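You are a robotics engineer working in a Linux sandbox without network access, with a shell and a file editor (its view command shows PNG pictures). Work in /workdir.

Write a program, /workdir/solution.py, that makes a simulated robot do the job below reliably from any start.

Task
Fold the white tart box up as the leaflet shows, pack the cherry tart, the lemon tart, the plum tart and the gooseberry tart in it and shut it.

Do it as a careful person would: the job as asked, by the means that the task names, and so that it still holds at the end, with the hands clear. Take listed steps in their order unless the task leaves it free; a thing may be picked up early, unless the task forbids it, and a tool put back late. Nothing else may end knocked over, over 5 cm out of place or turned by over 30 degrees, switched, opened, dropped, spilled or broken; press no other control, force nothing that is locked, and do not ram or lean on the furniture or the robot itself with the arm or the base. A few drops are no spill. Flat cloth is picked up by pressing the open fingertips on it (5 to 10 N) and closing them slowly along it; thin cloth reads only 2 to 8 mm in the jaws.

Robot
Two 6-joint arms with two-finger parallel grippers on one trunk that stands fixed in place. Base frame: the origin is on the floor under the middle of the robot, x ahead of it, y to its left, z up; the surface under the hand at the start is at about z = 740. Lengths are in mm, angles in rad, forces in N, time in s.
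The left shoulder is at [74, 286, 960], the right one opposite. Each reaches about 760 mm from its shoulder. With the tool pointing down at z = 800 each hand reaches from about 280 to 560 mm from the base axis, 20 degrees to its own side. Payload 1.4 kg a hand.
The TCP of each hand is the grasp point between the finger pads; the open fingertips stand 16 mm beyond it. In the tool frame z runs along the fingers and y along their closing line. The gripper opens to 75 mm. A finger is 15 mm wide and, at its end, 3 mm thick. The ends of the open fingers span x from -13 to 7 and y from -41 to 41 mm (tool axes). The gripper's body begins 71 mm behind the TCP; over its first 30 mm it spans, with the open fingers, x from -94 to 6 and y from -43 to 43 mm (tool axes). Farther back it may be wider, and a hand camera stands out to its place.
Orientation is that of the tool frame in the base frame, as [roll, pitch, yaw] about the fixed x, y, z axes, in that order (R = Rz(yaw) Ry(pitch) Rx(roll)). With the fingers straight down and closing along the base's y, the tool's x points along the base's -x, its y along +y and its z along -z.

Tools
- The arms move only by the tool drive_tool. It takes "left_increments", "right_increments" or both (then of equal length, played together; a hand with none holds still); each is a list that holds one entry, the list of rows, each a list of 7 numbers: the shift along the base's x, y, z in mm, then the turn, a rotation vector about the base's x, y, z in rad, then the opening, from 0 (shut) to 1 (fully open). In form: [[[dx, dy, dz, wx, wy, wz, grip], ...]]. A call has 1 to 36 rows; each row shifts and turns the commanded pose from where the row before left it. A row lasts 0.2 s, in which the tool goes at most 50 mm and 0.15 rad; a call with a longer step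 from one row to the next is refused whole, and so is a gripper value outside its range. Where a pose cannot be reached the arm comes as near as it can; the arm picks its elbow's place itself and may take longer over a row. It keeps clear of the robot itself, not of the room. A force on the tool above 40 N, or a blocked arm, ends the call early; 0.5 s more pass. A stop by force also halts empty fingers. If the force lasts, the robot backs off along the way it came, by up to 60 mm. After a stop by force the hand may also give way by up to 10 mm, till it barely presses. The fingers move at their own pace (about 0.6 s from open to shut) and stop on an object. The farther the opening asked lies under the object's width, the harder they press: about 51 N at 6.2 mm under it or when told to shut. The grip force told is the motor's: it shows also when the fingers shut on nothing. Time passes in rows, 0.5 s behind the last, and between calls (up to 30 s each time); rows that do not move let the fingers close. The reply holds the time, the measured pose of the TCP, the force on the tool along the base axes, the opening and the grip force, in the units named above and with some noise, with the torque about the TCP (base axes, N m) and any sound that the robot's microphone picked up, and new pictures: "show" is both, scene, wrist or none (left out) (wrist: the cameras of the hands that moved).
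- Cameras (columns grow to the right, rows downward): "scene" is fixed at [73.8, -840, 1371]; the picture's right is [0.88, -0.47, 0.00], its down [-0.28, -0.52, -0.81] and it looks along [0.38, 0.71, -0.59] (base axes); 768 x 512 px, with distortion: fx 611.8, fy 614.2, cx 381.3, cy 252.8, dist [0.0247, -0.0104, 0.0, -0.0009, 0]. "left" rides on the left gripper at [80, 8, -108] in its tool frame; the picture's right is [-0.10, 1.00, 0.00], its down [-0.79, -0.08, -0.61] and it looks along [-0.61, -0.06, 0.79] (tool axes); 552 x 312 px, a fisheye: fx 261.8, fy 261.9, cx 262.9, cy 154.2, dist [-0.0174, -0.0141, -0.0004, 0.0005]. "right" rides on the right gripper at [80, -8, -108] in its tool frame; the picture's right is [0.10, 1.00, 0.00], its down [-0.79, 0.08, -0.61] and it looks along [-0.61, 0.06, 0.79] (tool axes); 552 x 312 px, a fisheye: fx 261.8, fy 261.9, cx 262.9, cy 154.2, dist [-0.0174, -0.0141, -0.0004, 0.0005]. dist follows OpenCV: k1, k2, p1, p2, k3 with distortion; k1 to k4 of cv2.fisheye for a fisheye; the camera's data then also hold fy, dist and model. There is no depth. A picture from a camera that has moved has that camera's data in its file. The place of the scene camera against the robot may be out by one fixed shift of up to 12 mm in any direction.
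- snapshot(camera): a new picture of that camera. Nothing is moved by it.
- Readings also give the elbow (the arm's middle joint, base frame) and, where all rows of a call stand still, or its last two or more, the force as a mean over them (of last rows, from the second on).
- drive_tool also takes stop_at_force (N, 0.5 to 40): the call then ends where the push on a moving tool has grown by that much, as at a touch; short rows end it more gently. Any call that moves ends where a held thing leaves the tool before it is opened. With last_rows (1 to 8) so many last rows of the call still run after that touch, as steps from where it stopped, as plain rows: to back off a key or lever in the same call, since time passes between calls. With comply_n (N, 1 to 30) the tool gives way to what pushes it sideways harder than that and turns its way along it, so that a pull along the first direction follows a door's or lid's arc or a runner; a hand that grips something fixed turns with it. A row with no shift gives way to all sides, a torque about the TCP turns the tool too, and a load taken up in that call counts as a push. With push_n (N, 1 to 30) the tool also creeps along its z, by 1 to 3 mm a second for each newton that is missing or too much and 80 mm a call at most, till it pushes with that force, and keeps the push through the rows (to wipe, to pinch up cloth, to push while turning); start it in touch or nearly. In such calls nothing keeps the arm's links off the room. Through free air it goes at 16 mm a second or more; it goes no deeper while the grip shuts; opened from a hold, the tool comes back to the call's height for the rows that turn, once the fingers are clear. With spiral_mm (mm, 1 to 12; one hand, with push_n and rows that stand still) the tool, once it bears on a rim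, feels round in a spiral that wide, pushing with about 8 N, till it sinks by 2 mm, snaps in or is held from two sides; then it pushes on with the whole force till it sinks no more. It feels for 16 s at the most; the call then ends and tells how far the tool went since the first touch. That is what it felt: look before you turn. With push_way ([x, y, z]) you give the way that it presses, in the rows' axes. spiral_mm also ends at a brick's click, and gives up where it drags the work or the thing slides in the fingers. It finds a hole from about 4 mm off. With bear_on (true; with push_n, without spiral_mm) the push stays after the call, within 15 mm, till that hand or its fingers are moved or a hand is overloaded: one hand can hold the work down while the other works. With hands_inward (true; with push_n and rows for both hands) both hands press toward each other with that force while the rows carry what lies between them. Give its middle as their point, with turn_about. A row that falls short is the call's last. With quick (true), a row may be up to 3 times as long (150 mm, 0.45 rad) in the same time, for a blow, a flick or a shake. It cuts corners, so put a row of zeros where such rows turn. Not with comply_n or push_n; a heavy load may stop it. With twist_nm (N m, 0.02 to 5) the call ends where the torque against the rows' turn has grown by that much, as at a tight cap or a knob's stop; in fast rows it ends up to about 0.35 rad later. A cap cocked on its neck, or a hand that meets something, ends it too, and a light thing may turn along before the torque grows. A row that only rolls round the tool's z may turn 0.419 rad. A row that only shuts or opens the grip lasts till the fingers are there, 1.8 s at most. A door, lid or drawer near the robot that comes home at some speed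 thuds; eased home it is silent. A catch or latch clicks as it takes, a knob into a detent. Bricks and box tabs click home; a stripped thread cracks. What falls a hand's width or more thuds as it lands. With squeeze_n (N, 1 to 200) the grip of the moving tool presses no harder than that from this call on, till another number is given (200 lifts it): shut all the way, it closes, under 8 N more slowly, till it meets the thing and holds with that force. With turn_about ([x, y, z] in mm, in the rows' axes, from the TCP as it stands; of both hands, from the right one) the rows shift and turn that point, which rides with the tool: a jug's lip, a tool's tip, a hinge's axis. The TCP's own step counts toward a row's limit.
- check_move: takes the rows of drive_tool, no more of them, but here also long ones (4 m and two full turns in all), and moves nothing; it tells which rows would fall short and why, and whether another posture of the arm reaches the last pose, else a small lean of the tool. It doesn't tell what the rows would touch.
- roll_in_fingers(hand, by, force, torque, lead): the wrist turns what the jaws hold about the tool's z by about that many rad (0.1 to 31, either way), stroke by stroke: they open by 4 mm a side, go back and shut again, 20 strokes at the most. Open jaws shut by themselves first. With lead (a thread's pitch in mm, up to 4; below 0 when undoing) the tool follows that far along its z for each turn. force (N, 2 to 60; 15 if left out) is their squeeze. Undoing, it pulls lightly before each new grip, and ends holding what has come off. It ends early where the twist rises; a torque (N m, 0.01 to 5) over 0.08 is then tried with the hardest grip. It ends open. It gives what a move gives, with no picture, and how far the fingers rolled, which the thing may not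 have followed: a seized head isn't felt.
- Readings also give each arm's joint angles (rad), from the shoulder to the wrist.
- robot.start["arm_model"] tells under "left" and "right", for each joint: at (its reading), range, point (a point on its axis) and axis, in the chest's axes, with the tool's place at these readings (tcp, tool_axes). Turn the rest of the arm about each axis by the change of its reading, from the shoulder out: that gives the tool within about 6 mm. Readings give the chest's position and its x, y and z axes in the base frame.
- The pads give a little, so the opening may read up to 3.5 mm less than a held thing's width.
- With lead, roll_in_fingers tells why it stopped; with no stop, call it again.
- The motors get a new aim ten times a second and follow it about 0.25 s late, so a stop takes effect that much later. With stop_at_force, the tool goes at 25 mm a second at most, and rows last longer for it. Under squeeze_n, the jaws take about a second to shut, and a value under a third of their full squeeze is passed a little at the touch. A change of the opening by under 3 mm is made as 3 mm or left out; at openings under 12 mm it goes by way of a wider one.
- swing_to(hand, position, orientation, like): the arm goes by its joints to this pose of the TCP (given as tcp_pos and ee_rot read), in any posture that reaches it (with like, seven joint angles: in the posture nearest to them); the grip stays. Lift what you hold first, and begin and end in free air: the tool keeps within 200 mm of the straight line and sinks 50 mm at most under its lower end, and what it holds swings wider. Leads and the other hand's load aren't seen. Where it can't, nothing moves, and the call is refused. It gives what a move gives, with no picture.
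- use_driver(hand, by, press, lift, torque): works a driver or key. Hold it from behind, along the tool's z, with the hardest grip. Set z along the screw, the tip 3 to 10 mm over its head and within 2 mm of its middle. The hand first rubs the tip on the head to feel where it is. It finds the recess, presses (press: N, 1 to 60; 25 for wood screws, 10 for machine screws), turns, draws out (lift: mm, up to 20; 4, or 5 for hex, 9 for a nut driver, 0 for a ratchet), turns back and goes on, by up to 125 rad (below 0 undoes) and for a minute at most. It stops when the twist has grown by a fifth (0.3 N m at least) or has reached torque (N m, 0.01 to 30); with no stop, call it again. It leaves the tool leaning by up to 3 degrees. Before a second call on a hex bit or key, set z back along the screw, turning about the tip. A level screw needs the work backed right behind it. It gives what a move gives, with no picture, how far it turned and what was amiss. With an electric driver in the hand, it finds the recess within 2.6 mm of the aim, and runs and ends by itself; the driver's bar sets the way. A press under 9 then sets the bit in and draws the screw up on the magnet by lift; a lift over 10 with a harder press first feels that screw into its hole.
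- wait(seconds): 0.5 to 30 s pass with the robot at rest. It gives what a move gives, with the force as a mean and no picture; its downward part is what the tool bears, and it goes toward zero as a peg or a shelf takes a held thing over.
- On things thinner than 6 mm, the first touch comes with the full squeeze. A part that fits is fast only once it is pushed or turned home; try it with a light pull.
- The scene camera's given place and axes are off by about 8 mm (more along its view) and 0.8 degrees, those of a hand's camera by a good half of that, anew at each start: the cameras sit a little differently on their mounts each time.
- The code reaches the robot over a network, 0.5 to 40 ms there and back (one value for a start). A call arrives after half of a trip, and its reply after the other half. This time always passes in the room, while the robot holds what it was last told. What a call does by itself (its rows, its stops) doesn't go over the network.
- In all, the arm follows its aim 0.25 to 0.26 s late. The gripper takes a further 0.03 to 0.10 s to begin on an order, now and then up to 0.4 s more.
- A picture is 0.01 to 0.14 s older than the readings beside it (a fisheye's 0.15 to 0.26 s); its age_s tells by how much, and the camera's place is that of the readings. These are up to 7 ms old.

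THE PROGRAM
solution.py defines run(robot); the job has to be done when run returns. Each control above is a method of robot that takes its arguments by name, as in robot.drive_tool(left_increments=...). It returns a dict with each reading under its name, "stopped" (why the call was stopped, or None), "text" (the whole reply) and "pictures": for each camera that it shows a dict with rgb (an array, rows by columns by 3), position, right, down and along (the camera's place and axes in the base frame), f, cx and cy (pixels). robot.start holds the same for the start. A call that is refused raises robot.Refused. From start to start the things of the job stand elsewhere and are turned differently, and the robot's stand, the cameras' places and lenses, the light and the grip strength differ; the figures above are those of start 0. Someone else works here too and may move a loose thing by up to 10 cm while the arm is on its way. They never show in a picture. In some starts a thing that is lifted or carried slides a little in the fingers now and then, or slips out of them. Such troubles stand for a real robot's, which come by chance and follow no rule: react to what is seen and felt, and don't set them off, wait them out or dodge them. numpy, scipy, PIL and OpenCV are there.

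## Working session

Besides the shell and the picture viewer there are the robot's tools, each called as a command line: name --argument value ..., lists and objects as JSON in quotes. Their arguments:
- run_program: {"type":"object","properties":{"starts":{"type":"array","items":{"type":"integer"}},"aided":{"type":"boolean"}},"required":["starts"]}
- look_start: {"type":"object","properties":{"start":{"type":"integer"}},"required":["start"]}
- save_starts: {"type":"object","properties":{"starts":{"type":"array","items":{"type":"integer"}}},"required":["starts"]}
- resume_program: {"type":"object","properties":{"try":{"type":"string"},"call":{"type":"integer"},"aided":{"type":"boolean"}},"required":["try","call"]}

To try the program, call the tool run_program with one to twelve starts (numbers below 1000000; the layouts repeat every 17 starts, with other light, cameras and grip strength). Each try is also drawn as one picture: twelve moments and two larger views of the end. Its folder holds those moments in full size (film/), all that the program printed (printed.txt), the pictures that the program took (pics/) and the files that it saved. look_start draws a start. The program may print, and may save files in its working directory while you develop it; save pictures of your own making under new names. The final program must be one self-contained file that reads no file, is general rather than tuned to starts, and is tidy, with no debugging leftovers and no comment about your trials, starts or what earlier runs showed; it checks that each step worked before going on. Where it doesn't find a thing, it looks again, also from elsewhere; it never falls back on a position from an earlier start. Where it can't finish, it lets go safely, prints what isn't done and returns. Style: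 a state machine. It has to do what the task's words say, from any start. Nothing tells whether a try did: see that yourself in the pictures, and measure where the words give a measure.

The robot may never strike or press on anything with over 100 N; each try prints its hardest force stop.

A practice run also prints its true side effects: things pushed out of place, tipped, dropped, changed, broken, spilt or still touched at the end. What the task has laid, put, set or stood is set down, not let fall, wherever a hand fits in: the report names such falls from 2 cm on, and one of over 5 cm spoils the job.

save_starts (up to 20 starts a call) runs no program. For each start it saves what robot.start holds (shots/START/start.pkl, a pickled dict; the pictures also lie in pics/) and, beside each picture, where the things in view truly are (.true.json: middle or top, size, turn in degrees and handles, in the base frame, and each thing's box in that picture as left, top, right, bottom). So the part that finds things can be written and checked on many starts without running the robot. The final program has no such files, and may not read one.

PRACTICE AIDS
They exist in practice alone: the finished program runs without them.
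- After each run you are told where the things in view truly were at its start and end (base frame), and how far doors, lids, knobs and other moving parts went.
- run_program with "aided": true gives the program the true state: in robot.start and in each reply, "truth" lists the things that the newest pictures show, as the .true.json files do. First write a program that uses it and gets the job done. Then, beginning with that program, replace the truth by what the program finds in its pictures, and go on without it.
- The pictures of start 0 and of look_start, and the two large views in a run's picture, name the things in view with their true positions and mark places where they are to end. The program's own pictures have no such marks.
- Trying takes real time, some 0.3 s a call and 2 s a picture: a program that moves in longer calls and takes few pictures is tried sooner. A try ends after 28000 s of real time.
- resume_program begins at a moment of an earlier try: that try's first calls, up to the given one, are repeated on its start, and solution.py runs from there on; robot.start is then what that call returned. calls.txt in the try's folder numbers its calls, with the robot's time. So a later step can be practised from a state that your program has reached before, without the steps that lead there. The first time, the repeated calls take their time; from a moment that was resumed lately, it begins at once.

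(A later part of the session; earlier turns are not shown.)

View /workdir/w/m.png

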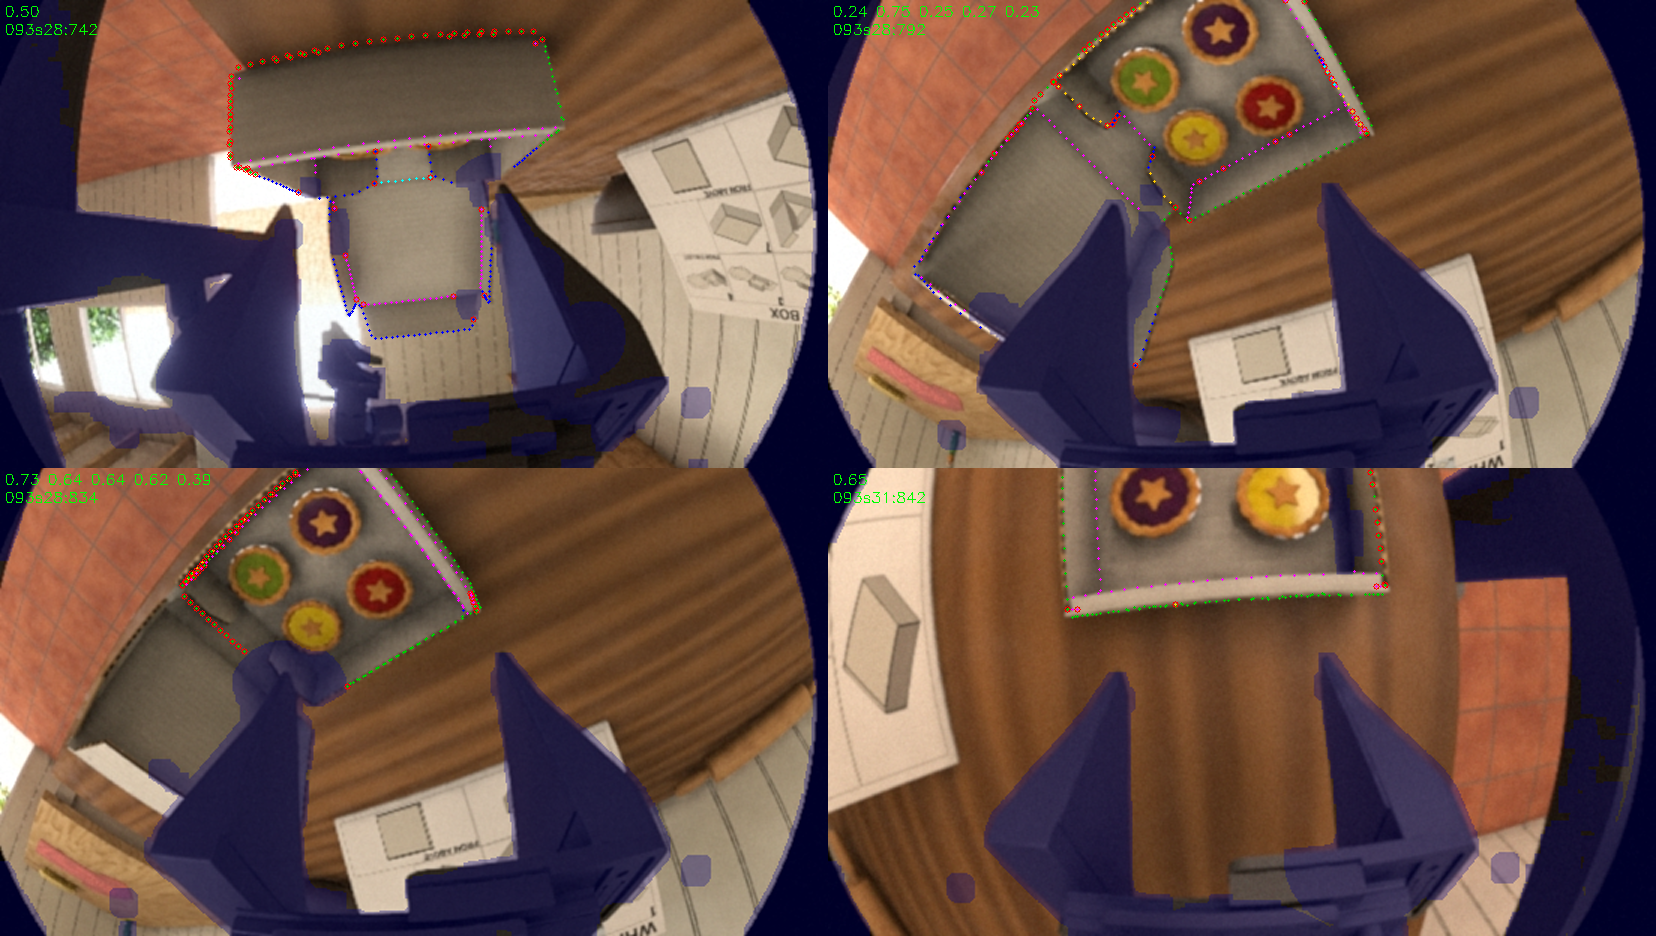

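```bash
cd /workdir/w; wc src/*.py; cat src/a_arm.py src/c_move.py
```

```text
   225   1352   9285 src/a_arm.py
   495   3393  25905 src/b_see.py
   100    657   5266 src/b_table.py
   121    642   5534 src/c_move.py
   461   3248  22980 src/d_plan.py
   228   1375  11444 src/e_job.py
   495   2515  23712 src/f_steps.py
  2125  13182 104126 total
"""Folds the white tart box, packs the four tarts in it and shuts it.

Lengths are in mm, forces in N, joint angles in rad; tool and fold angles are in degrees.
"""
import contextlib
import copy
import functools
import itertools
from collections import Counter, namedtuple

import cv2
import numpy as np
from scipy.spatial.distance import cdist
from scipy.spatial.transform import Rotation

X, Y, Z = np.eye(3)
TABLE = 740.0
HANDS = ('left', 'right')


class Trouble(Exception):
    """The job cannot go on."""


class Upset(Exception):
    """Things are not as the step in hand took them to be."""


# ---------------------------------------------------------------- geometry

def vec(*v):
    return np.array(v, float)


def unit(v):
    return v / (np.linalg.norm(v, axis=-1, keepdims=True) + 1e-12)


def sin(deg):
    return np.sin(np.radians(deg))


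def cos(deg):
    return np.cos(np.radians(deg))


def rot(w):
    return cv2.Rodrigues(np.array(w, float))[0]


def turn(axis, deg):
    return rot(axis * np.radians(deg))


def rotvec(R):
    return Rotation.from_matrix(R).as_rotvec()


def ori(yaw=0, pitch=0, roll=0):
    """Tool axes: fingers down and camera toward -x at zero; pitch leans the hand to the camera's side."""
    return turn(Z, yaw) @ turn(X, roll) @ turn(Y, 180 - pitch)


def other(hand):
    return HANDS[hand == 'left']


# ---------------------------------------------------------------- the arms

JOINTS = [0, 1, 3, 4, 5, 6]
SERVO = vec(80, 80, 80, 10, 10, 10) * 1000
FLEX = vec(0.05, 0.05, 0.12, 0.07, 0.07, 0.1) / SERVO
FRICTION = vec(3.5, 12, 7.5, 6.5, 7.5, 5.5) / 1000
LEVER = vec(1.5, 2, 1.5, 1, 1, 0.5)
SHOULDER, UPPER, FORE, WRIST, ELBOW_SET = 20.0, 264.0, 252.24, 74.0, 0.2402
WRIST_IN_TOOL = vec(-44.05, 0, -166.3)
OPEN = 75.0
TIP = vec(0, 0, 16)
PALM = vec(-94, 0, -62)

# Spheres that wrap a hand and forearm: link, centre, radius, and the way they ride with the fingers.
HULL = np.array(
    [(0, x, s * y, z, r, s * ride) for s in (-1, 1) for x, y, z, r, ride in (
        (-3, 2, 10, 7, 1), (-7, 6, -18, 11, 1), (-5, 14, -46, 12, 1), (-35, 8, -42, 12, 1),
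        (-90, 25, -62, 7, -1), (2, 33, -76, 6, 1), (-50, 44, -86, 8, 0), (-92, 33, -82, 9, 0))]
    + [(0, -44, 0, -100, 28, 0), (0, -43, 0, -159, 32, 0), (0, 88, 0, -124, 15, 0), (0, 40, 0, -125, 9, 0),
       (1, 72, 0, 0, 32, 0), (1, 13, 0, 4, 31, 0), (2, 0, 8, 8, 48, 0), (2, 0, 70, 50, 31, 0),
       (3, 0, 9, -14, 49, 0), (3, 0, 0, -95, 32, 0), (3, 0, 0, -170, 30, 0)])
HULL_LINK, HULL_RADIUS = HULL[:, 0].astype(int), HULL[:, 4]

Way = namedtuple('Way', 'at R opening force point', defaults=(np.zeros(3), TIP))
Way.__doc__ = 'The tool with axes R, its own spot `point` at `at`, exerting `force` there.'


class Arm:
    """One arm: its kinematics, what is known of its errors, and what it was last told."""

    def __init__(self, name, start):
        self.name = name
        self.side = 1 if name == 'left' else -1
        self.root = vec(60, 300 * self.side, 960)
        self.limits = np.array(start['arm_model'][name]['range'])[JOINTS]
        self.errors = np.zeros(18)
        self.holding = None
        self.read(start)
        self.let_go()

    def read(self, reply):
        self.q = np.array(reply[self.name + '_joint angles'])[JOINTS]
        self.tcp = np.array(reply[self.name + '_tcp_pos'])
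        self.axes = Rotation.from_euler('xyz', reply[self.name + '_ee_rot']).as_matrix()
        self.opening = reply[self.name + '_opening']

    def let_go(self):
        """Takes the present readings as the command, as the robot does after a stop."""
        self.command = self.tcp, self.axes
        self.aim = self.q.copy()
        self.lead = np.zeros(6)
        self.torque = np.zeros(6)
        self.force = np.zeros(3)
        self.asked = min(self.opening, OPEN)

    @property
    def offset(self):
        return self.errors[:6] + self.errors[6:12]

    def true_joints(self):
        return self.q + self.offset - FLEX * self.torque

    def told(self, q, torque):
        """The joint angles to ask for, so that the joints stand at q under these torques."""
        return q - self.offset + (FLEX + 1 / SERVO) * torque

    def forward(self, q):
        """The TCP, the tool's axes, and a point on and the direction of each joint's axis."""
        s = self.side
        out = vec(np.cos(q[0]), -s * np.sin(q[0]), 0)
        across = vec(-out[1], out[0], 0)
        link = lambda a: np.sin(a) * out + np.cos(a) * Z
        shoulder = self.root + SHOULDER * out
        elbow = shoulder + UPPER * link(q[1])
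        cuff = elbow + FORE * link(q[1] + q[2] - ELBOW_SET)
        lean = q[1] + q[2] + q[3]
        wrist = cuff + WRIST * link(lean)
        n = link(lean + np.pi / 2)
        z = np.sin(q[4]) * link(lean) - s * np.cos(q[4]) * across
        m = np.cos(q[4]) * s * link(lean) + np.sin(q[4]) * across
        c6, s6 = np.cos(q[5]), s * np.sin(q[5])
        R = np.array([c6 * n - s6 * m, s6 * n + c6 * m, z]).T
        return (wrist - R @ WRIST_IN_TOOL, R, np.array([self.root, shoulder, elbow, cuff, wrist, wrist]),
                np.array([-s * Z, across, across, across, -s * n, -s * z]))

    def inverse(self, tcp, R):
        """The joint angles for a pose, and the reach that is left over."""
        s = self.side
        w = tcp + R @ WRIST_IN_TOOL - self.root
        a = np.arctan2(w[1], w[0])
        out, across, z = vec(np.cos(a), np.sin(a), 0), vec(-np.sin(a), np.cos(a), 0), R[:, 2]
        lean = np.arctan2(z @ out, z[2]) % (2 * np.pi)
        n = np.cos(lean) * out - np.sin(lean) * Z
        r, h = w @ out - SHOULDER - WRIST * np.sin(lean), w[2] - WRIST * np.cos(lean)
        d = np.hypot(r, h)
        bend = np.arccos(np.clip((d * d - UPPER ** 2 - FORE ** 2) / (2 * UPPER * FORE), -1, 1))
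        up = np.arctan2(r, h) - np.arctan2(FORE * np.sin(bend), UPPER + FORE * np.cos(bend))
        q = vec(-s * a, up, bend + ELBOW_SET, lean - up - bend - ELBOW_SET,
                np.arccos(np.clip(-s * z @ across, -1, 1)), s * np.arctan2(n @ R[:, 1], n @ R[:, 0]))
        return q, UPPER + FORE - d

    def solve(self, way):
        """True joint angles and joint torques for a way point, and how far it is from being out of reach."""
        q, spare = self.inverse(way.at - way.R @ way.point, way.R)
        torque = np.zeros(6)
        if np.any(way.force):
            _, _, points, axes = self.forward(q)
            torque = np.cross(axes, way.at - points) @ way.force
        told = self.told(q, torque)
        low, high = np.minimum(told, q - self.offset + 0.03), np.maximum(told, q - self.offset - 0.03)
        room = min((low - self.limits[:, 0]).min(), (self.limits[:, 1] - high).min(), low[2] - ELBOW_SET - 0.2)
        return q, torque, min(200 * room + min(spare, 0), 100 * (0.52 - np.linalg.norm(torque / SERVO * LEVER)))

    def links(self, q):
        """Origins and axes of the tool, the wrist, the cuff and the forearm."""
        tcp, R, points, axes = self.forward(q)
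        pairs = ((self.side * axes[4], R[:, 2]), (axes[3], unit(points[4] - points[3])),
                 (axes[3], unit(points[3] - points[2])))
        return points[[0, 4, 3, 3]] + np.outer([1, 0, 0, 0], tcp - points[0]), \
            np.array([R] + [np.array([x, np.cross(z, x), z]).T for x, z in pairs])

    def hull(self, q, opening):
        origins, frames = self.links(q)
        centres = HULL[:, 1:4] + np.outer(HULL[:, 5], Y) * opening / 2
        return origins[HULL_LINK] + np.einsum('nij,nj->ni', frames[HULL_LINK], centres)

    def here(self, point=TIP):
        """The way point that the arm is holding."""
        tcp, R = self.forward(self.aim + self.offset)[:2]
        return Way(tcp + R @ point, R, self.asked, self.force, point)

    def shortfall(self, way):
        """How far the tool is from a way point, and the further force that would take it there."""
        tcp, R, points, axes = self.forward(self.true_joints())
        miss = way.at - tcp - R @ way.point
        J = np.cross(axes, way.at - points)
        return miss, np.linalg.solve(J.T @ (J * (FLEX + 1 / SERVO)[:, None]), miss)

    def row(self, way):
        """The drive row that takes the arm on to a way point, with friction and give allowed for."""
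        q, self.torque, _ = self.solve(way)
        aim = q - self.offset
        self.lead = np.clip(self.lead + 8 * (aim - self.aim), -FRICTION, FRICTION)
        self.aim, self.force, self.asked = aim, way.force, way.opening
        tcp, R = self.forward(self.told(q, self.torque) + self.lead)[:2]
        row = [*(tcp - self.command[0]), *rotvec(R @ self.command[1].T), 0 if self.holding else np.clip(way.opening / OPEN, 0, 1)]
        self.command = tcp, R
        return np.array(row)

    def correct(self):
        """Makes up for what the joints fell short of their aim in free air; gives the miss at the fingertips."""
        miss = self.aim - self.q
        wrong = np.abs(miss) > 0.0015
        overshot = np.where(miss * self.lead < 0, 0.4 * miss.clip(-0.008, 0.008), 0)
        self.command = self.forward(self.aim + self.lead - (miss - overshot) * wrong)[:2]
        self.lead = np.where(wrong, np.sign(miss) * FRICTION, self.lead)
        (a, A), (b, B) = self.forward(self.aim)[:2], self.forward(self.q)[:2]
        return np.linalg.norm(a - b + (A - B) @ TIP)


# ---------------------------------------------------------------- moving

def between(a, b, step, twist):
    """How many rows it takes from one way point to the next."""
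    return max(1, int(np.ceil(max(
        np.linalg.norm(b.at - a.at) / step, np.linalg.norm(rotvec(b.R @ a.R.T)) / twist,
        np.linalg.norm(b.force - a.force) / 2.5))))


def blend(a, b, share):
    return Way(a.at + (b.at - a.at) * share, rot(rotvec(b.R @ a.R.T) * share) @ a.R, b.opening,
               a.force + (b.force - a.force) * share, b.point)


def by_point(way, point):
    """The same way point, told by another spot of the tool."""
    return way._replace(at=way.at + way.R @ (point - way.point), point=point)


class Rig:
    """The robot's two arms and cameras."""

    def __init__(self, robot):
        self.robot = robot
        self.arms = {h: Arm(h, robot.start) for h in HANDS}
        self.box = Tracker(self.arms, robot.start)
        self.table = Table(self.box)
        self.clicks = 0
        self.slipped = False

    def take(self, reply):
        for arm in self.arms.values():
            arm.read(reply)
        self.clicks += str(reply.get('heard')).count('click')
        return reply

    def drive(self, ways, **options):
        """Drives one row to each way point; tells whether all were played."""
        rows = {h: [] for h in ways}
        for i in range(max(len(w) for w in ways.values())):
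            steps = {h: self.arms[h].row(w[min(i, len(w) - 1)]) for h, w in ways.items()}
            parts = 1 + int(max(max(np.linalg.norm(s[:3]) / 49, np.linalg.norm(s[3:6]) / 0.148) for s in steps.values()))
            for h, step in steps.items():
                rows[h] += [np.r_[step[:6] / parts, step[6]].tolist()] * parts
        for first in range(0, len(rows[h]), 36):
            calls = {h + '_increments': [rows[h][first:first + 36]] for h in ways}
            reply = self.take(self.robot.drive_tool(**calls, show='none', **options))
            if reply['stopped'] or 'out of reach' in reply['text']:
                self.halt(ways, reply['stopped'])
                return False
        return True

    def halt(self, moving, reason):
        """A stop leaves both hands slack, so one that was pressing takes that up again."""
        pressing = {h: [arm.here()] for h, arm in self.arms.items() if reason and h not in moving and arm.force.any()}
        for h in HANDS if reason else moving:
            self.arms[h].let_go()
        if pressing:
            self.follow(pressing)
        self.slipped = 'left the tool' in str(reason)

    def follow(self, paths, step=30.0, twist=0.11, **options):
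        """Takes the hands along straight lines through their way points, in step with each other."""
        rows = {h: [] for h in paths}
        now = {h: self.arms[h].here() for h in paths}
        for i in range(max(len(p) for p in paths.values())):
            goals = {h: p[min(i, len(p) - 1)] for h, p in paths.items()}
            now = {h: by_point(now[h], goals[h].point) for h in paths}
            count = max(between(now[h], goals[h], step, twist) for h in paths)
            for h in paths:
                rows[h] += [blend(now[h], goals[h], (k + 1) / count) for k in range(count)]
            now = goals
        return self.drive(rows, **options)

    def insist(self, paths, **options):
        """Follows way points, and does so again if it was only the card slipping in the jaws that stopped it."""
        for _ in range(3):
            if self.follow(paths, **options):
                return True
            if not self.slipped:
                break
        return False

    def push_along(self, hand, ways, most, **options):
        """Follows way points against a load, pushing harder, up to `most`, wherever the tool falls short."""
        extra = np.zeros(3)
        for way in ways:
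            for _ in range(3):
                force = way.force + extra
                force *= min(1, most / (np.linalg.norm(force) + 1e-6))
                if not self.insist({hand: [way._replace(force=force)]}, step=8, **options):
                    return False
                miss, wanting = self.arms[hand].shortfall(way)
                extra = force - way.force + 0.7 * wanting * min(1, 5 / np.linalg.norm(wanting))
                if np.linalg.norm(miss) < 5:
                    break
        return True

    def swing(self, goals):
        """Takes the hands to their goals by even turns of the joints."""
        ends = {h: (self.arms[h].aim + self.arms[h].offset, self.arms[h].solve(g)[0]) for h, g in goals.items()}
        pace = vec(0.06, 0.06, 0.07, 0.09, 0.11, 0.11)
        count = 1 + int(max(np.linalg.norm((b - a) / pace) for a, b in ends.values()))
        return self.drive({h: [Way(*self.arms[h].forward(q)[:2], goals[h].opening, point=np.zeros(3))
                               for q in np.linspace(a, b, count + 1)[1:]] for h, (a, b) in ends.items()})

    def view(self, hand):
        view = View(self.robot.snapshot(camera=hand)['pictures'][hand], self.box.screens(hand, self.table.in_slots().values()))
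        self.box.forget_play(hand)
        self.box.see_fingers(hand, view)
        return view

    def settle(self, goals):
        """Brings hands that are in free air right to their way points."""
        self.follow({h: [goal] for h, goal in goals.items()})
        for _ in range(3):
            if max([self.arms[h].correct() for h in goals]) < 1.0:
                break
            self.drive({h: [goal] for h, goal in goals.items()})
```

```bash
cd /workdir/w; cat src/b_see.py
```

```text
# ---------------------------------------------------------------- the carton

CARD = 3.0


def mirrored(half):
    return half + [(-u, v) for u, v in half[::-1]]


def blank():
    """Each panel's parent, the way it points from its crease, and its outline in the flat blank.

    The carton's frame has its origin in the middle of the floor, u across it and v toward the front wall.
    """
    panels = {
        'floor': (None, (0, 0), mirrored([(81.5, -84.8), (81.5, 88.2)])),
        'front': ('floor', (0, 1), mirrored([(81, 88.2), (81, 139.2)])),
        'rim': ('front', (0, 1), mirrored([(80, 139.2), (80, 146.3)])),
        'inner': ('rim', (0, 1), mirrored([(79.5, 146.3), (77, 196.5), (61.5, 196.5), (60, 199.6),
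                                           (29.5, 199.6), (28, 196.5)])),
        'back': ('floor', (0, -1), mirrored([(81, -84.8), (81, -135.8)])),
        'lid': ('back', (0, -1), mirrored([(77.5, -135.8), (77.5, -298.8)])),
        'flap': ('lid', (0, -1), mirrored([(73, -298.8), (61.3, -342.3)]))}
    for name, s in (('near', -1), ('far', 1)):
        side = name + ' side'
        for part, parent, out, outline in (
                (' side', 'floor', (s, 0), [(81.5, 85), (133.6, 85), (133.6, -81.3), (81.5, -81.3)]),
                (' front ear', side, (0, 1), [(84, 85), (84, 145.5), (122.3, 145.5), (132, 126), (132, 85)]),
                (' back ear', side, (0, -1), [(84, -81.3), (84, -139.3), (122, -139.3), (131.7, -119), (131.7, -81.3)]),
                (' wing', 'lid', (s, 0), [(77.5, -292), (121.3, -275.3), (121.3, -189), (110, -168), (101, -156.5),
                                          (92, -147.5), (84, -143.3), (77.5, -141.5)])):
            panels[name + part] = parent, out, [(s * u, v) for u, v in outline]
    return panels


class Panel:
    def __init__(self, name, parent, out, outline):
        self.name, self.index, self.parent = name, INDEX[name], INDEX.get(parent)
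        self.outline = np.c_[outline, np.zeros(len(outline))]
        self.out = vec(*out, 0)
        self.hinge = self.outline[0]
        self.axis = np.cross(self.out, Z)
        self.length = ((self.outline - self.hinge) @ self.out).max()
        self.chain = {self.index} | (PANELS[parent].chain if parent else set())

    def holds(self, spots):
        a = self.outline[:, None]
        b = np.roll(a, -1, 0)
        u, v = spots[:, 0], spots[:, 1]
        cut = a[..., 0] + (v - a[..., 1]) * (b[..., 0] - a[..., 0]) / (b[..., 1] - a[..., 1] + 1e-12)
        return (((a[..., 1] > v) != (b[..., 1] > v)) & (u < cut)).sum(0) % 2 == 1


INDEX = {name: i for i, name in enumerate(blank())}
PANELS = {}
for _name, _spec in blank().items():
    PANELS[_name] = Panel(_name, *_spec)
FOLDS = list(PANELS.values())[1:]
MOVES = np.array([[i in p.chain for i in range(len(PANELS))] for p in PANELS.values()], float)
CUT, CREASE, SLOT = range(3)


def panel_frames(angles):
    """Turn and shift that take each panel from the flat blank to its place at these fold angles."""
    R, t = np.tile(np.eye(3), (len(PANELS), 1, 1)), np.tile(Z * CARD / 2, (len(PANELS), 1))
    for p in FOLDS:
        R[p.index] = R[p.parent] @ turn(p.axis, angles[p.index])
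        t[p.index] = t[p.parent] + (R[p.parent] - R[p.index]) @ p.hinge
    return R, t


def edge_marks(step=7.0):
    """Spots along all cuts, creases and slots: panel, kind, place, direction and outward normal."""
    marks = [(0, SLOT, s * u, 82, 0, *X, *Y) for s in (-1, 1) for u in range(33, 58, 6)]
    for p in PANELS.values():
        ends = np.roll(p.outline, -1, 0)
        sense = np.sign(np.cross(p.outline, ends)[:, 2].sum())
        for a, b in zip(p.outline, ends):
            n = round(np.linalg.norm(b - a) / step)
            for x in (a + (b - a) * (k + 0.5) / n for k in range(n)):
                if not any(c.parent == p.index and abs((x - c.hinge) @ c.out) < 0.1
                           and (x - c.outline[0]) @ (x - c.outline[-1]) < 0 for c in FOLDS):
                    creased = p.parent is not None and abs((x - p.hinge) @ p.out) < 0.1
                    marks.append((p.index, CREASE if creased else CUT, *x, *unit(b - a),
                                  *np.cross(unit(b - a), Z) * sense))
    marks = np.array(marks)
    return marks[:, 0].astype(int), marks[:, 1].astype(int), marks[:, 2:5], marks[:, 5:8], marks[:, 8:]


OWNER, KIND, SPOT, ALONG, OUTWARD = edge_marks()
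PARENT = np.array([p.parent or 0 for p in PANELS.values()])[OWNER]


def first_hit(frames, eye, spots):
    """For rays from the eye through the spots: the panel met first (or -1), and how far on, the spot being at 1."""
    depth, who = np.full(len(spots), np.inf), np.full(len(spots), -1)
    for p, R, t in zip(PANELS.values(), *frames):
        e, d = (eye - t) @ R, (spots - eye) @ R
        k = (np.sign(e[2]) * CARD / 2 - e[2]) / np.where(np.abs(d[:, 2]) < 1e-9, 1e-9, d[:, 2])
        hit = (k > 0) & (k < depth) & p.holds(e + k[:, None] * d)
        depth[hit], who[hit] = k[hit], p.index
    return who, depth


# ---------------------------------------------------------------- pictures

OUTLINE, OVERLAP, GROOVE, BEND, RAW = range(5)
EDGE_NOISE = vec(0.6, 1.2, 1.0, 1.5, 0.8)
FINGER_ENDS = np.array([vec(6, -40, 17), vec(6, 40, 17)])
Edges = namedtuple('Edges', 'mark spot look place across pixel normal worth')


class View:
    """A picture from a hand's fisheye camera; `spheres` wrap what may hide the carton, in the camera's frame."""

    def __init__(self, picture, spheres):
        self.rgb = picture['rgb']
        self.focal, self.centre = vec(picture['f'], picture['fy']), vec(picture['cx'], picture['cy'])
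        self.dist = picture['dist']
        log = np.log(cv2.GaussianBlur(self.rgb.astype(np.float32), (0, 0), 0.7) + 4)
        self.tint = log[..., :2] - log[..., 1:]
        lum, warm, red = log.mean(2), self.tint.sum(2), self.tint[..., 0]
        bright = lum > np.percentile(lum, 88)
        lum = lum - np.median(lum[bright])
        warm, red = (a - np.percentile(a[bright], 30) for a in (warm, red))
        self.light, self.blue = np.exp(lum), np.exp(lum - warm / 2)
        self.card = np.clip((0.52 - warm) / 0.25, 0, 1) * np.clip((lum + 1.35) / 0.3, 0, 1)
        rays = self.rays(np.dstack(np.meshgrid(np.arange(lum.shape[1]), np.arange(lum.shape[0]))))
        covered = lambda more: (rays @ spheres[:, :3].T > np.sqrt(
            ((spheres[:, :3] ** 2).sum(1) - (spheres[:, 3] + more) ** 2).clip(0))).any(2)
        dark = ((lum < -0.6) & covered(14) | (lum < -1.35)) & (warm < 0.3) & (red < 0.4) | covered(-3)
        dark = cv2.morphologyEx(np.uint8(dark), cv2.MORPH_OPEN, np.ones((5, 5)))
        self.hidden = np.float32(cv2.dilate(dark, np.ones((7, 7))))

    def spread(self, angle):
        k, a = self.dist, np.minimum(angle * angle, 2.6)
        return 1 + a * (k[0] + a * (k[1] + a * (k[2] + a * k[3])))

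    def project(self, c):
        r = np.hypot(c[..., 0], c[..., 1]) + 1e-9
        angle = np.arctan2(r, c[..., 2])
        return c[..., :2] * (angle * self.spread(angle) / r)[..., None] * self.focal + self.centre

    def rays(self, pixels):
        m = (pixels - self.centre) / self.focal
        angle = r = np.linalg.norm(m, axis=-1, keepdims=True) + 1e-9
        for _ in range(8):
            angle = r / self.spread(angle)
        return np.concatenate([m * np.sin(angle) / r, np.cos(angle)], -1)

    @staticmethod
    def sample(image, pixels, outside=0):
        if not pixels.size:
            return np.zeros(pixels.shape[:-1])
        grid = np.float32(pixels).reshape(-1, pixels.shape[-2], 2)
        return cv2.remap(np.float32(image), grid, None, cv2.INTER_LINEAR,
                         borderValue=outside).reshape(pixels.shape[:-1])

    def finger_end(self, guess):
        """The pixel of a dark fingertip's end, if it stands against something light."""
        x0, y0 = int(guess[0]) - 30, int(guess[1]) - 32
        patch = cv2.resize(np.float32(self.rgb[y0:y0 + 75, x0:x0 + 60, 0]), None, fx=4, fy=4,
                           interpolation=cv2.INTER_CUBIC)
        dark = np.percentile(patch[-40:], 15)
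        level = dark * 1.3 + 5
        for _ in range(2):
            mask = cv2.morphologyEx(np.uint8(patch < level), cv2.MORPH_OPEN, np.ones((5, 5)))
            count, labels, stats, _ = cv2.connectedComponentsWithStats(mask)
            k = 1 + np.argmax(stats[1:, 4]) if count > 1 else 0
            top = stats[k, 1]
            if top < 24:
                return None
            x = np.nonzero(labels[top:top + 8] == k)[1].mean()
            behind = np.median(patch[top - 20:top - 8, max(int(x) - 10, 0):int(x) + 10])
            level = (dark + behind) / 2
        end = vec(x0 + (x + 0.5) / 4 - 0.5, y0 + top / 4 - 0.5)
        return end if behind > 2 * dark and self.card[int(end[1]) - 5, int(end[0])] > 0.7 else None

    def edges(self, R, eye, angles, in_picture=True):
        """The carton's edges that a camera with axes R at `eye` (both in the carton's frame) should show."""
        frames = panel_frames(angles)
        placed = lambda v: np.einsum('nij,nj->ni', frames[0][OWNER], v)
        dot = lambda a, b: (a * b).sum(1)
        along, outward, face = placed(ALONG), placed(OUTWARD), frames[0][OWNER][:, :, 2]
        place = placed(SPOT) + frames[1][OWNER]
        ray = unit(place - eye)
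        across = unit(np.cross(along, ray))
        across *= np.sign(dot(across, outward))[:, None]
        inside = dot(ray, face) < 0
        inside &= (KIND != CREASE) | (dot(ray, frames[0][PARENT][:, :, 2]) < 0)
        corner = (KIND == CREASE) * np.tan(np.radians(angles[OWNER].clip(0, 100)) / 2)
        lip = np.where(inside, CARD / 2, -CARD / 2)[:, None] * (Z - corner[:, None] * OUTWARD)
        place = place + placed(lip)
        far = np.linalg.norm(place - eye, axis=1)
        depth = first_hit(frames, eye, place - 0.6 * outward)[1]
        seen = (1 - depth) * far < 3 + CARD / np.maximum(np.abs(dot(ray, face)), 0.15)
        step = across * far[:, None] / self.focal[0]
        behind, depth = first_hit(frames, eye, place + 2 * step)
        free = (behind < 0) & (first_hit(frames, eye, place + 5 * step)[0] < 0)
        flat = (np.abs(angles[OWNER]) < 17) | (KIND == SLOT)
        raw = (KIND == CUT) & (-dot(ray, outward) * CARD * self.focal[0] / far > 1.2)
        over_table = place[:, 2] < -260 * ray[:, 2]
        look = np.select([free & over_table, free, raw, KIND == CUT, flat], [OUTLINE, OVERLAP, RAW, OVERLAP, GROOVE], BEND)
        seen &= free | (look != OVERLAP) | ((depth - 1) * far > 6) & (behind >= 0)
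        seen &= (look != RAW) | ((depth - 1) * far > 5)
        seen &= np.abs(dot(ray, along)) < 0.95
        pixel = self.project((place - eye) @ R)
        tangent = self.project((place + along - eye) @ R) - pixel
        worth = np.minimum(np.linalg.norm(tangent, axis=1), 1) * np.where(np.abs(dot(ray, face)) < 0.12, 0.3, 1)
        normal = unit(tangent)[:, ::-1] * (-1, 1)
        normal *= np.sign(dot(self.project((place + across - eye) @ R) - pixel, normal))[:, None]
        if in_picture:
            seen &= self.sample(self.hidden, pixel, 1) < 0.5
        return Edges(*(a[seen] for a in (np.arange(len(seen)), SPOT + lip, look, place, across, pixel, normal, worth)))

    def evidence(self, edges, reach):
        """Up to four offsets across each edge at which the picture shows such an edge, and how clearly."""
        line = edges.pixel[:, None] + np.arange(-reach - 4, reach + 5)[:, None] * edges.normal[:, None]
        aside = (edges.normal[:, ::-1] * (2, -2))[:, None]

        def profile(image, outside=0):
            values = sum(self.sample(image, line + j * aside, outside) for j in (-1, 0, 1)) / 3
            return lambda j: values[:, 4 + j:values.shape[1] - 4 + j]
        light, blue, card, hidden = profile(self.light), profile(self.blue), profile(self.card), profile(self.hidden, 1)
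        level = np.maximum(light(-2), light(2)) + 1e-3
        drop = (light(-1) - light(1)) / level
        outline = ((blue(-1) - blue(1)) / (blue(-2) + 1e-3)).clip(0) * (card(-3) - card(3)).clip(0, 1) / 0.15
        overlap = np.maximum(np.abs(drop) * np.maximum(card(-3), card(3)) / 0.06, outline)
        groove = (np.minimum(light(-4), light(4)) - light(0)).clip(0) / level * np.minimum(card(-4), card(4)) / 0.05
        raw = drop.clip(0) * card(-3) / 0.15
        sign = np.choose(edges.look[:, None], [outline, overlap, groove, np.maximum(overlap, groove), raw])
        sign *= hidden(0) < 0.1
        a, b, c = sign[:, :-2], sign[:, 1:-1], sign[:, 2:]
        peaks = np.where((b > a) & (b >= c), b, 0)
        best = np.argsort(-peaks, 1)[:, :4]
        a, b, c, peaks = (np.take_along_axis(x, best, 1) for x in (a, b, c, peaks))
        offset = best + 1 - reach + 0.5 * (a - c) / np.minimum(a - 2 * b + c, -1e-6)
        return offset.clip(-reach, reach), np.tanh(peaks) ** 2

    def fit(self, R0, eye0, angles0, spread, unsure=()):
        """Fits the camera's turn and shift and the fold angles, whose prior covariance is `spread`.

        Gives the change, the information that the picture holds, the edges and how well each was matched.
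        """
        y, prior = np.zeros(len(spread)), np.linalg.inv(spread)
        for reach in (40, 20, 10, 6, 4):
            R, eye, angles = rot(y[:3]) @ R0, eye0 + y[3:6], angles0 + y[6:]
            edges = self.edges(R, eye, angles)
            if len(edges.mark) < 10:
                return 0 * y, 0 * prior, edges, np.zeros(len(edges.mark))
            offset, clarity = self.evidence(edges, reach)
            clarity[MOVES[OWNER[edges.mark]][:, list(unsure)].any(1)] = 0
            slope = np.stack([((self.project((edges.place + d - eye) @ R) - edges.pixel) * edges.normal).sum(1)
                              for d in np.eye(3) / 10], 1) * 10
            J = np.c_[-np.cross(edges.place - eye, slope), -slope, MOVES[OWNER[edges.mark]]]
            J[:, 6] = 0
            for p, Rp, tp in zip(FOLDS, *(f[1:] for f in panel_frames(angles))):
                swing = np.cross(Rp @ p.axis, edges.place - Rp @ p.hinge - tp)
                J[:, 6 + p.index] *= np.radians((swing * slope).sum(1))
            step, doubt = np.zeros(len(y)), np.sqrt(np.einsum('ni,ij,nj->n', J, spread, J))
            for width in reach * vec(0.6, 0.45, 0.35, 0.25, 0.2):
                sigma = np.hypot(EDGE_NOISE[edges.look], np.minimum(width, doubt))
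                miss = offset - (J @ step)[:, None]
                odds = clarity * np.exp(-0.5 * (miss / sigma[:, None]) ** 2)
                weight = odds.sum(1) / (odds.sum(1) + 0.08) / sigma ** 2 / 3
                miss = (odds * miss).sum(1) / (odds.sum(1) + 1e-9)
                info = J.T @ (J * weight[:, None])
                step = step + np.linalg.solve(info + prior, J.T @ (weight * miss) - prior @ (y + step))
            y = y + step
        return y, info, edges, (clarity * (np.abs(offset - (J @ step)[:, None]) < 2)).max(1)


# ---------------------------------------------------------------- keeping track

ARM_DOUBT = np.r_[[0.04] * 6, [0.002] * 3, [0.004] * 3, [0.01] * 3, [4.5] * 3]
BOX, ANGLES = 36, 42
GOOD_FIT, FAIR_FIT = 0.5, 0.33


class Tracker:
    """A Kalman filter over the arms' errors, the carton's pose and its fold angles.

    An arm's errors are its joints' offsets, their play, and the turn and shift of its camera on the mount.
    What a step left open waits for the next picture: `ranges` of single folds, and `guesses` at several together.
    """

    def __init__(self, arms, start):
        self.arms = arms
        self.origin, self.R = vec(420, 50, TABLE), np.eye(3)
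        self.angles = np.zeros(len(PANELS))
        self.P = np.diag(np.r_[ARM_DOUBT, ARM_DOUBT, [1e-4] * 3, [0.3] * 3, [0.3] * len(PANELS)] ** 2)
        self.ranges, self.guesses = {}, []
        self.last_q = {h: arms[h].q for h in HANDS}
        self.fingers_seen = dict.fromkeys(HANDS, 0)
        self.mount = {}
        for h in HANDS:
            arm, p = arms[h], start['pictures'][h]
            axes = Rotation.from_matrix(np.array([p['right'], p['down'], p['along']]).T).as_matrix()
            self.mount[h] = arm.axes.T @ axes, arm.axes.T @ (p['position'] - arm.tcp)

    def __getitem__(self, name):
        return self.angles[INDEX[name]]

    @property
    def yaw(self):
        return np.degrees(np.arctan2(self.R[1, 0], self.R[0, 0]))

    def at(self, *spot):
        return self.origin + self.R @ np.hstack(spot)

    def placed(self, name, spot, folds=()):
        """Where a spot of the flat blank lies, and how its panel is turned, with some folds set to other angles."""
        angles = self.angles.copy()
        for fold, angle in dict(folds).items():
            angles[INDEX[fold]] = angle
        R, t = (f[INDEX[name]] for f in panel_frames(angles))
        return self.at(R @ spot + t), self.R @ R

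    def outlines(self):
        return [self.origin + (p.outline @ R.T + t) @ self.R.T
                for p, R, t in zip(PANELS.values(), *panel_frames(self.angles))]

    def marks(self):
        R, t = panel_frames(self.angles)
        return self.origin + (np.einsum('nij,nj->ni', R[OWNER], SPOT) + t[OWNER]) @ self.R.T

    def moved(self, shift, twist):
        """The carton as it would lie after a shift and a twist."""
        twin = copy.copy(self)
        twin.origin, twin.R = self.origin + shift, turn(Z, twist) @ self.R
        return twin

    def gap(self, spheres, skipped):
        """The least distance from a hand's hull to the panels that stand up."""
        least = np.inf
        local = (spheres - self.origin) @ self.R
        for p, R, t in zip(PANELS.values(), *panel_frames(self.angles)):
            if p.name not in skipped and (p.outline @ R[2] + t[2]).max() > 10:
                c = (local - t) @ R
                away = np.linalg.norm(c - c.clip(p.outline.min(0), p.outline.max(0)), axis=-1)
                least = min(least, (away - HULL_RADIUS + 10 * (HULL[:, 5] != 0)).min())
        return least

    def expect(self, name, angle, doubt, between=None):
        i = ANGLES + INDEX[name]
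        self.angles[INDEX[name]] = angle
        self.P[i] = self.P[:, i] = 0
        self.P[i, i] = doubt ** 2
        if between:
            self.ranges[name] = between

    def loosen(self, shift=0.0, yaw=0.0, folds=0.0):
        self.P[BOX:, BOX:] += np.diag(np.r_[0, 0, np.radians(yaw), shift, shift, 0, [folds] * len(PANELS)] ** 2)

    def camera_in_tool(self, hand):
        (axes, eye), errors = self.mount[hand], self.arms[hand].errors
        return rot(errors[12:15]) @ axes, eye + errors[15:]

    def camera(self, hand):
        """The camera's axes and place in the base frame."""
        arm = self.arms[hand]
        tcp, R = arm.forward(arm.true_joints())[:2]
        axes, eye = self.camera_in_tool(hand)
        return R @ axes, tcp + R @ eye

    def local(self, hand):
        axes, eye = self.camera(hand)
        return self.R.T @ axes, self.R.T @ (eye - self.origin)

    def screens(self, hand, tarts):
        """The spheres that wrap both arms and some tarts, as this hand's camera has them before it."""
        axes, eye = self.camera(hand)
        spheres = [np.c_[a.hull(a.true_joints(), a.opening), HULL_RADIUS] for a in self.arms.values()]
        spheres += [np.r_[a.forward(a.true_joints())[0] - 8 * Z, 33] for a in self.arms.values() if a.holding]
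        spheres = np.vstack(spheres + [np.r_[foot + 8 * Z, 32] for foot in tarts])
        spheres[:, :3] = (spheres[:, :3] - eye) @ axes
        return spheres[np.linalg.norm(spheres[:, :3], axis=1) > spheres[:, 3] + 45]

    def correct(self, change):
        for k, h in enumerate(HANDS):
            self.arms[h].errors += change[18 * k:18 * k + 18]
        self.R = rot(change[BOX:BOX + 3]) @ self.R
        self.origin = self.origin + change[BOX + 3:ANGLES]
        self.angles = self.angles + change[ANGLES:]

    def forget_play(self, hand):
        """The play in the joints is drawn anew, the more so the farther the arm has gone."""
        arm, k = self.arms[hand], 18 * HANDS.index(hand)
        play = slice(k + 6, k + 12)
        keep = 0.97 * np.exp(-np.linalg.norm(arm.q - self.last_q[hand]) / 0.8)
        self.last_q[hand] = arm.q
        arm.errors[6:12] *= keep
        self.P[play] *= keep
        self.P[:, play] *= keep
        self.P[play, play] += (1 - keep ** 2) * np.diag(ARM_DOUBT[6:12] ** 2)

    def see_fingers(self, hand, view):
        """Ties the camera to the fingertips, where both show clearly."""
        if self.fingers_seen[hand] >= 3 or self.arms[hand].opening < OPEN - 1:
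            return
        axes, eye = self.camera_in_tool(hand)
        show = lambda d: view.project((FINGER_ENDS - eye - d[3:]) @ rot(d[:3]) @ axes).ravel()
        expected = show(np.zeros(6))
        ends = [view.finger_end(p) for p in expected.reshape(2, 2)]
        if any(e is None for e in ends):
            return
        H, k = np.zeros((4, len(self.P))), 18 * HANDS.index(hand)
        H[:, k + 12:k + 18] = np.array([show(d) - expected for d in np.eye(6) / 1000]).T * 1000
        miss, S = np.ravel(ends) - expected, H @ self.P @ H.T + np.eye(4) * 0.7 ** 2
        if miss @ np.linalg.solve(S, miss) < 16:
            gain = self.P @ H.T @ np.linalg.inv(S)
            self.correct(gain @ miss)
            self.P -= gain @ S @ gain.T
            self.fingers_seen[hand] += 1

    def sensitivity(self, hand):
        """How the camera's pose in the carton's frame, and the fold angles, follow from the state."""
        arm, k = self.arms[hand], 18 * HANDS.index(hand)
        _, R, points, axes = arm.forward(arm.true_joints())
        eye = self.camera(hand)[1]
        H = np.zeros((6 + len(PANELS), len(self.P)))
        H[:6, k:k + 6] = H[:6, k + 6:k + 12] = np.r_[axes.T, np.cross(axes, eye - points).T]
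        H[:3, k + 12:k + 15] = H[3:6, k + 15:k + 18] = R
        H[:6, BOX:ANGLES] = -np.eye(6)
        H[3:6, BOX:BOX + 3] = -np.cross(np.eye(3), eye - self.origin).T
        H[:3], H[3:6] = self.R.T @ H[:3], self.R.T @ H[3:6]
        H[6:, ANGLES:] = np.eye(len(PANELS))
        return H

    def scan(self, hand, view):
        """Tries each doubtful fold through its range of angles, and keeps the one that the picture bears out."""
        H = self.sensitivity(hand)
        R, eye = self.local(hand)
        y = view.fit(R, eye, self.angles, H @ self.P @ H.T, unsure=[INDEX[name] for name in self.ranges])[0]
        R, eye = rot(y[:3]) @ R, eye + y[3:6]
        for name, (low, high) in self.ranges.items():
            i, angles, scores = INDEX[name], self.angles + y[6:], {}
            for angles[i] in np.arange(low, high + 1, 3.0):
                edges = view.edges(R, eye, angles)
                offset, clarity = view.evidence(edges, 6)
                match = (clarity * np.exp(-0.5 * (offset / 2.5) ** 2)).max(1)
                scores[angles[i]] = np.where(edges.look == OUTLINE, match - 0.5, (match - 0.3) / 2).sum()
            self.expect(name, max(scores, key=scores.get), 3)

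    def trial(self, hand, view, guess):
        """Fits the carton to a picture; gives the share of its edges that match, and the new state and covariance."""
        for name, (angle, doubt) in guess.items():
            self.expect(name, angle, doubt)
        if self.ranges:
            self.scan(hand, view)
        H = self.sensitivity(hand)
        S = H @ self.P @ H.T
        y, info, edges, matched = view.fit(*self.local(hand), self.angles, S)
        faint = (edges.look != OUTLINE) | (view.sample(view.card, edges.pixel + 4 * edges.normal) > 0.5)
        worth = edges.worth * np.select([KIND[edges.mark] == SLOT, edges.look == GROOVE, faint], [1.5, 0.15, 0.5], 1)
        ways = [worth * (np.abs(ALONG[edges.mark, k]) > 0.6) for k in (0, 1)]
        gain = self.P @ H.T @ np.linalg.inv(S)
        P = self.P - gain @ (S - np.linalg.inv(np.linalg.inv(S) + info)) @ gain.T
        return min((w @ matched + 1.2) / (w.sum() + 3) for w in ways), self.angles.copy(), gain @ y, (P + P.T) / 2

    def see_carton(self, hand, view, least=GOOD_FIT):
        """Takes in the best fit of the carton to a picture, if it is good enough."""
        before, trials = (self.angles, self.P), []
        for guess in self.guesses or [{}]:
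            self.angles, self.P = (a.copy() for a in before)
            trials.append(self.trial(hand, view, guess))
        share, self.angles, change, self.P = max(trials, key=lambda trial: trial[0])
        if share < least:
            self.angles, self.P = before
            return False
        self.correct(change)
        self.ranges, self.guesses = {}, []
        return True

    def search(self, views, reach, twist, step=10.0):
        """Moves the carton to where, within this reach and twist, its outline best parts light from dark."""
        shifts = np.arange(-reach, reach + 1, step)
        shifts = np.array([vec(u, v, 0) for u in shifts for v in shifts])
        twists = np.arange(-twist, twist + 1, 4.0)
        score = np.zeros((len(twists), len(shifts)))
        for hand, view in views.items():
            R, eye = self.local(hand)
            edges = view.edges(R, eye, self.angles, in_picture=False)
            pick = np.flatnonzero(edges.look == OUTLINE)[::3]
            spots = np.r_[edges.place[pick] - 12 * edges.across[pick], edges.place[pick] + 12 * edges.across[pick]]
            lightness = cv2.blur((2 * view.card - 1) * (1 - view.hidden), (5, 5))
            for row, angle in zip(score, twists):
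                seen = view.sample(lightness, view.project(((spots @ turn(Z, angle).T - eye) @ R)[None]
                                                           + (shifts @ R)[:, None]))
                row += np.minimum(seen[:, :len(pick)], -seen[:, len(pick):]).sum(1)
        i, j = np.unravel_index(np.argmax(score), score.shape)
        self.origin, self.R = self.at(shifts[j]), self.R @ turn(Z, twists[i])
        self.loosen(shift=10, yaw=3)
```

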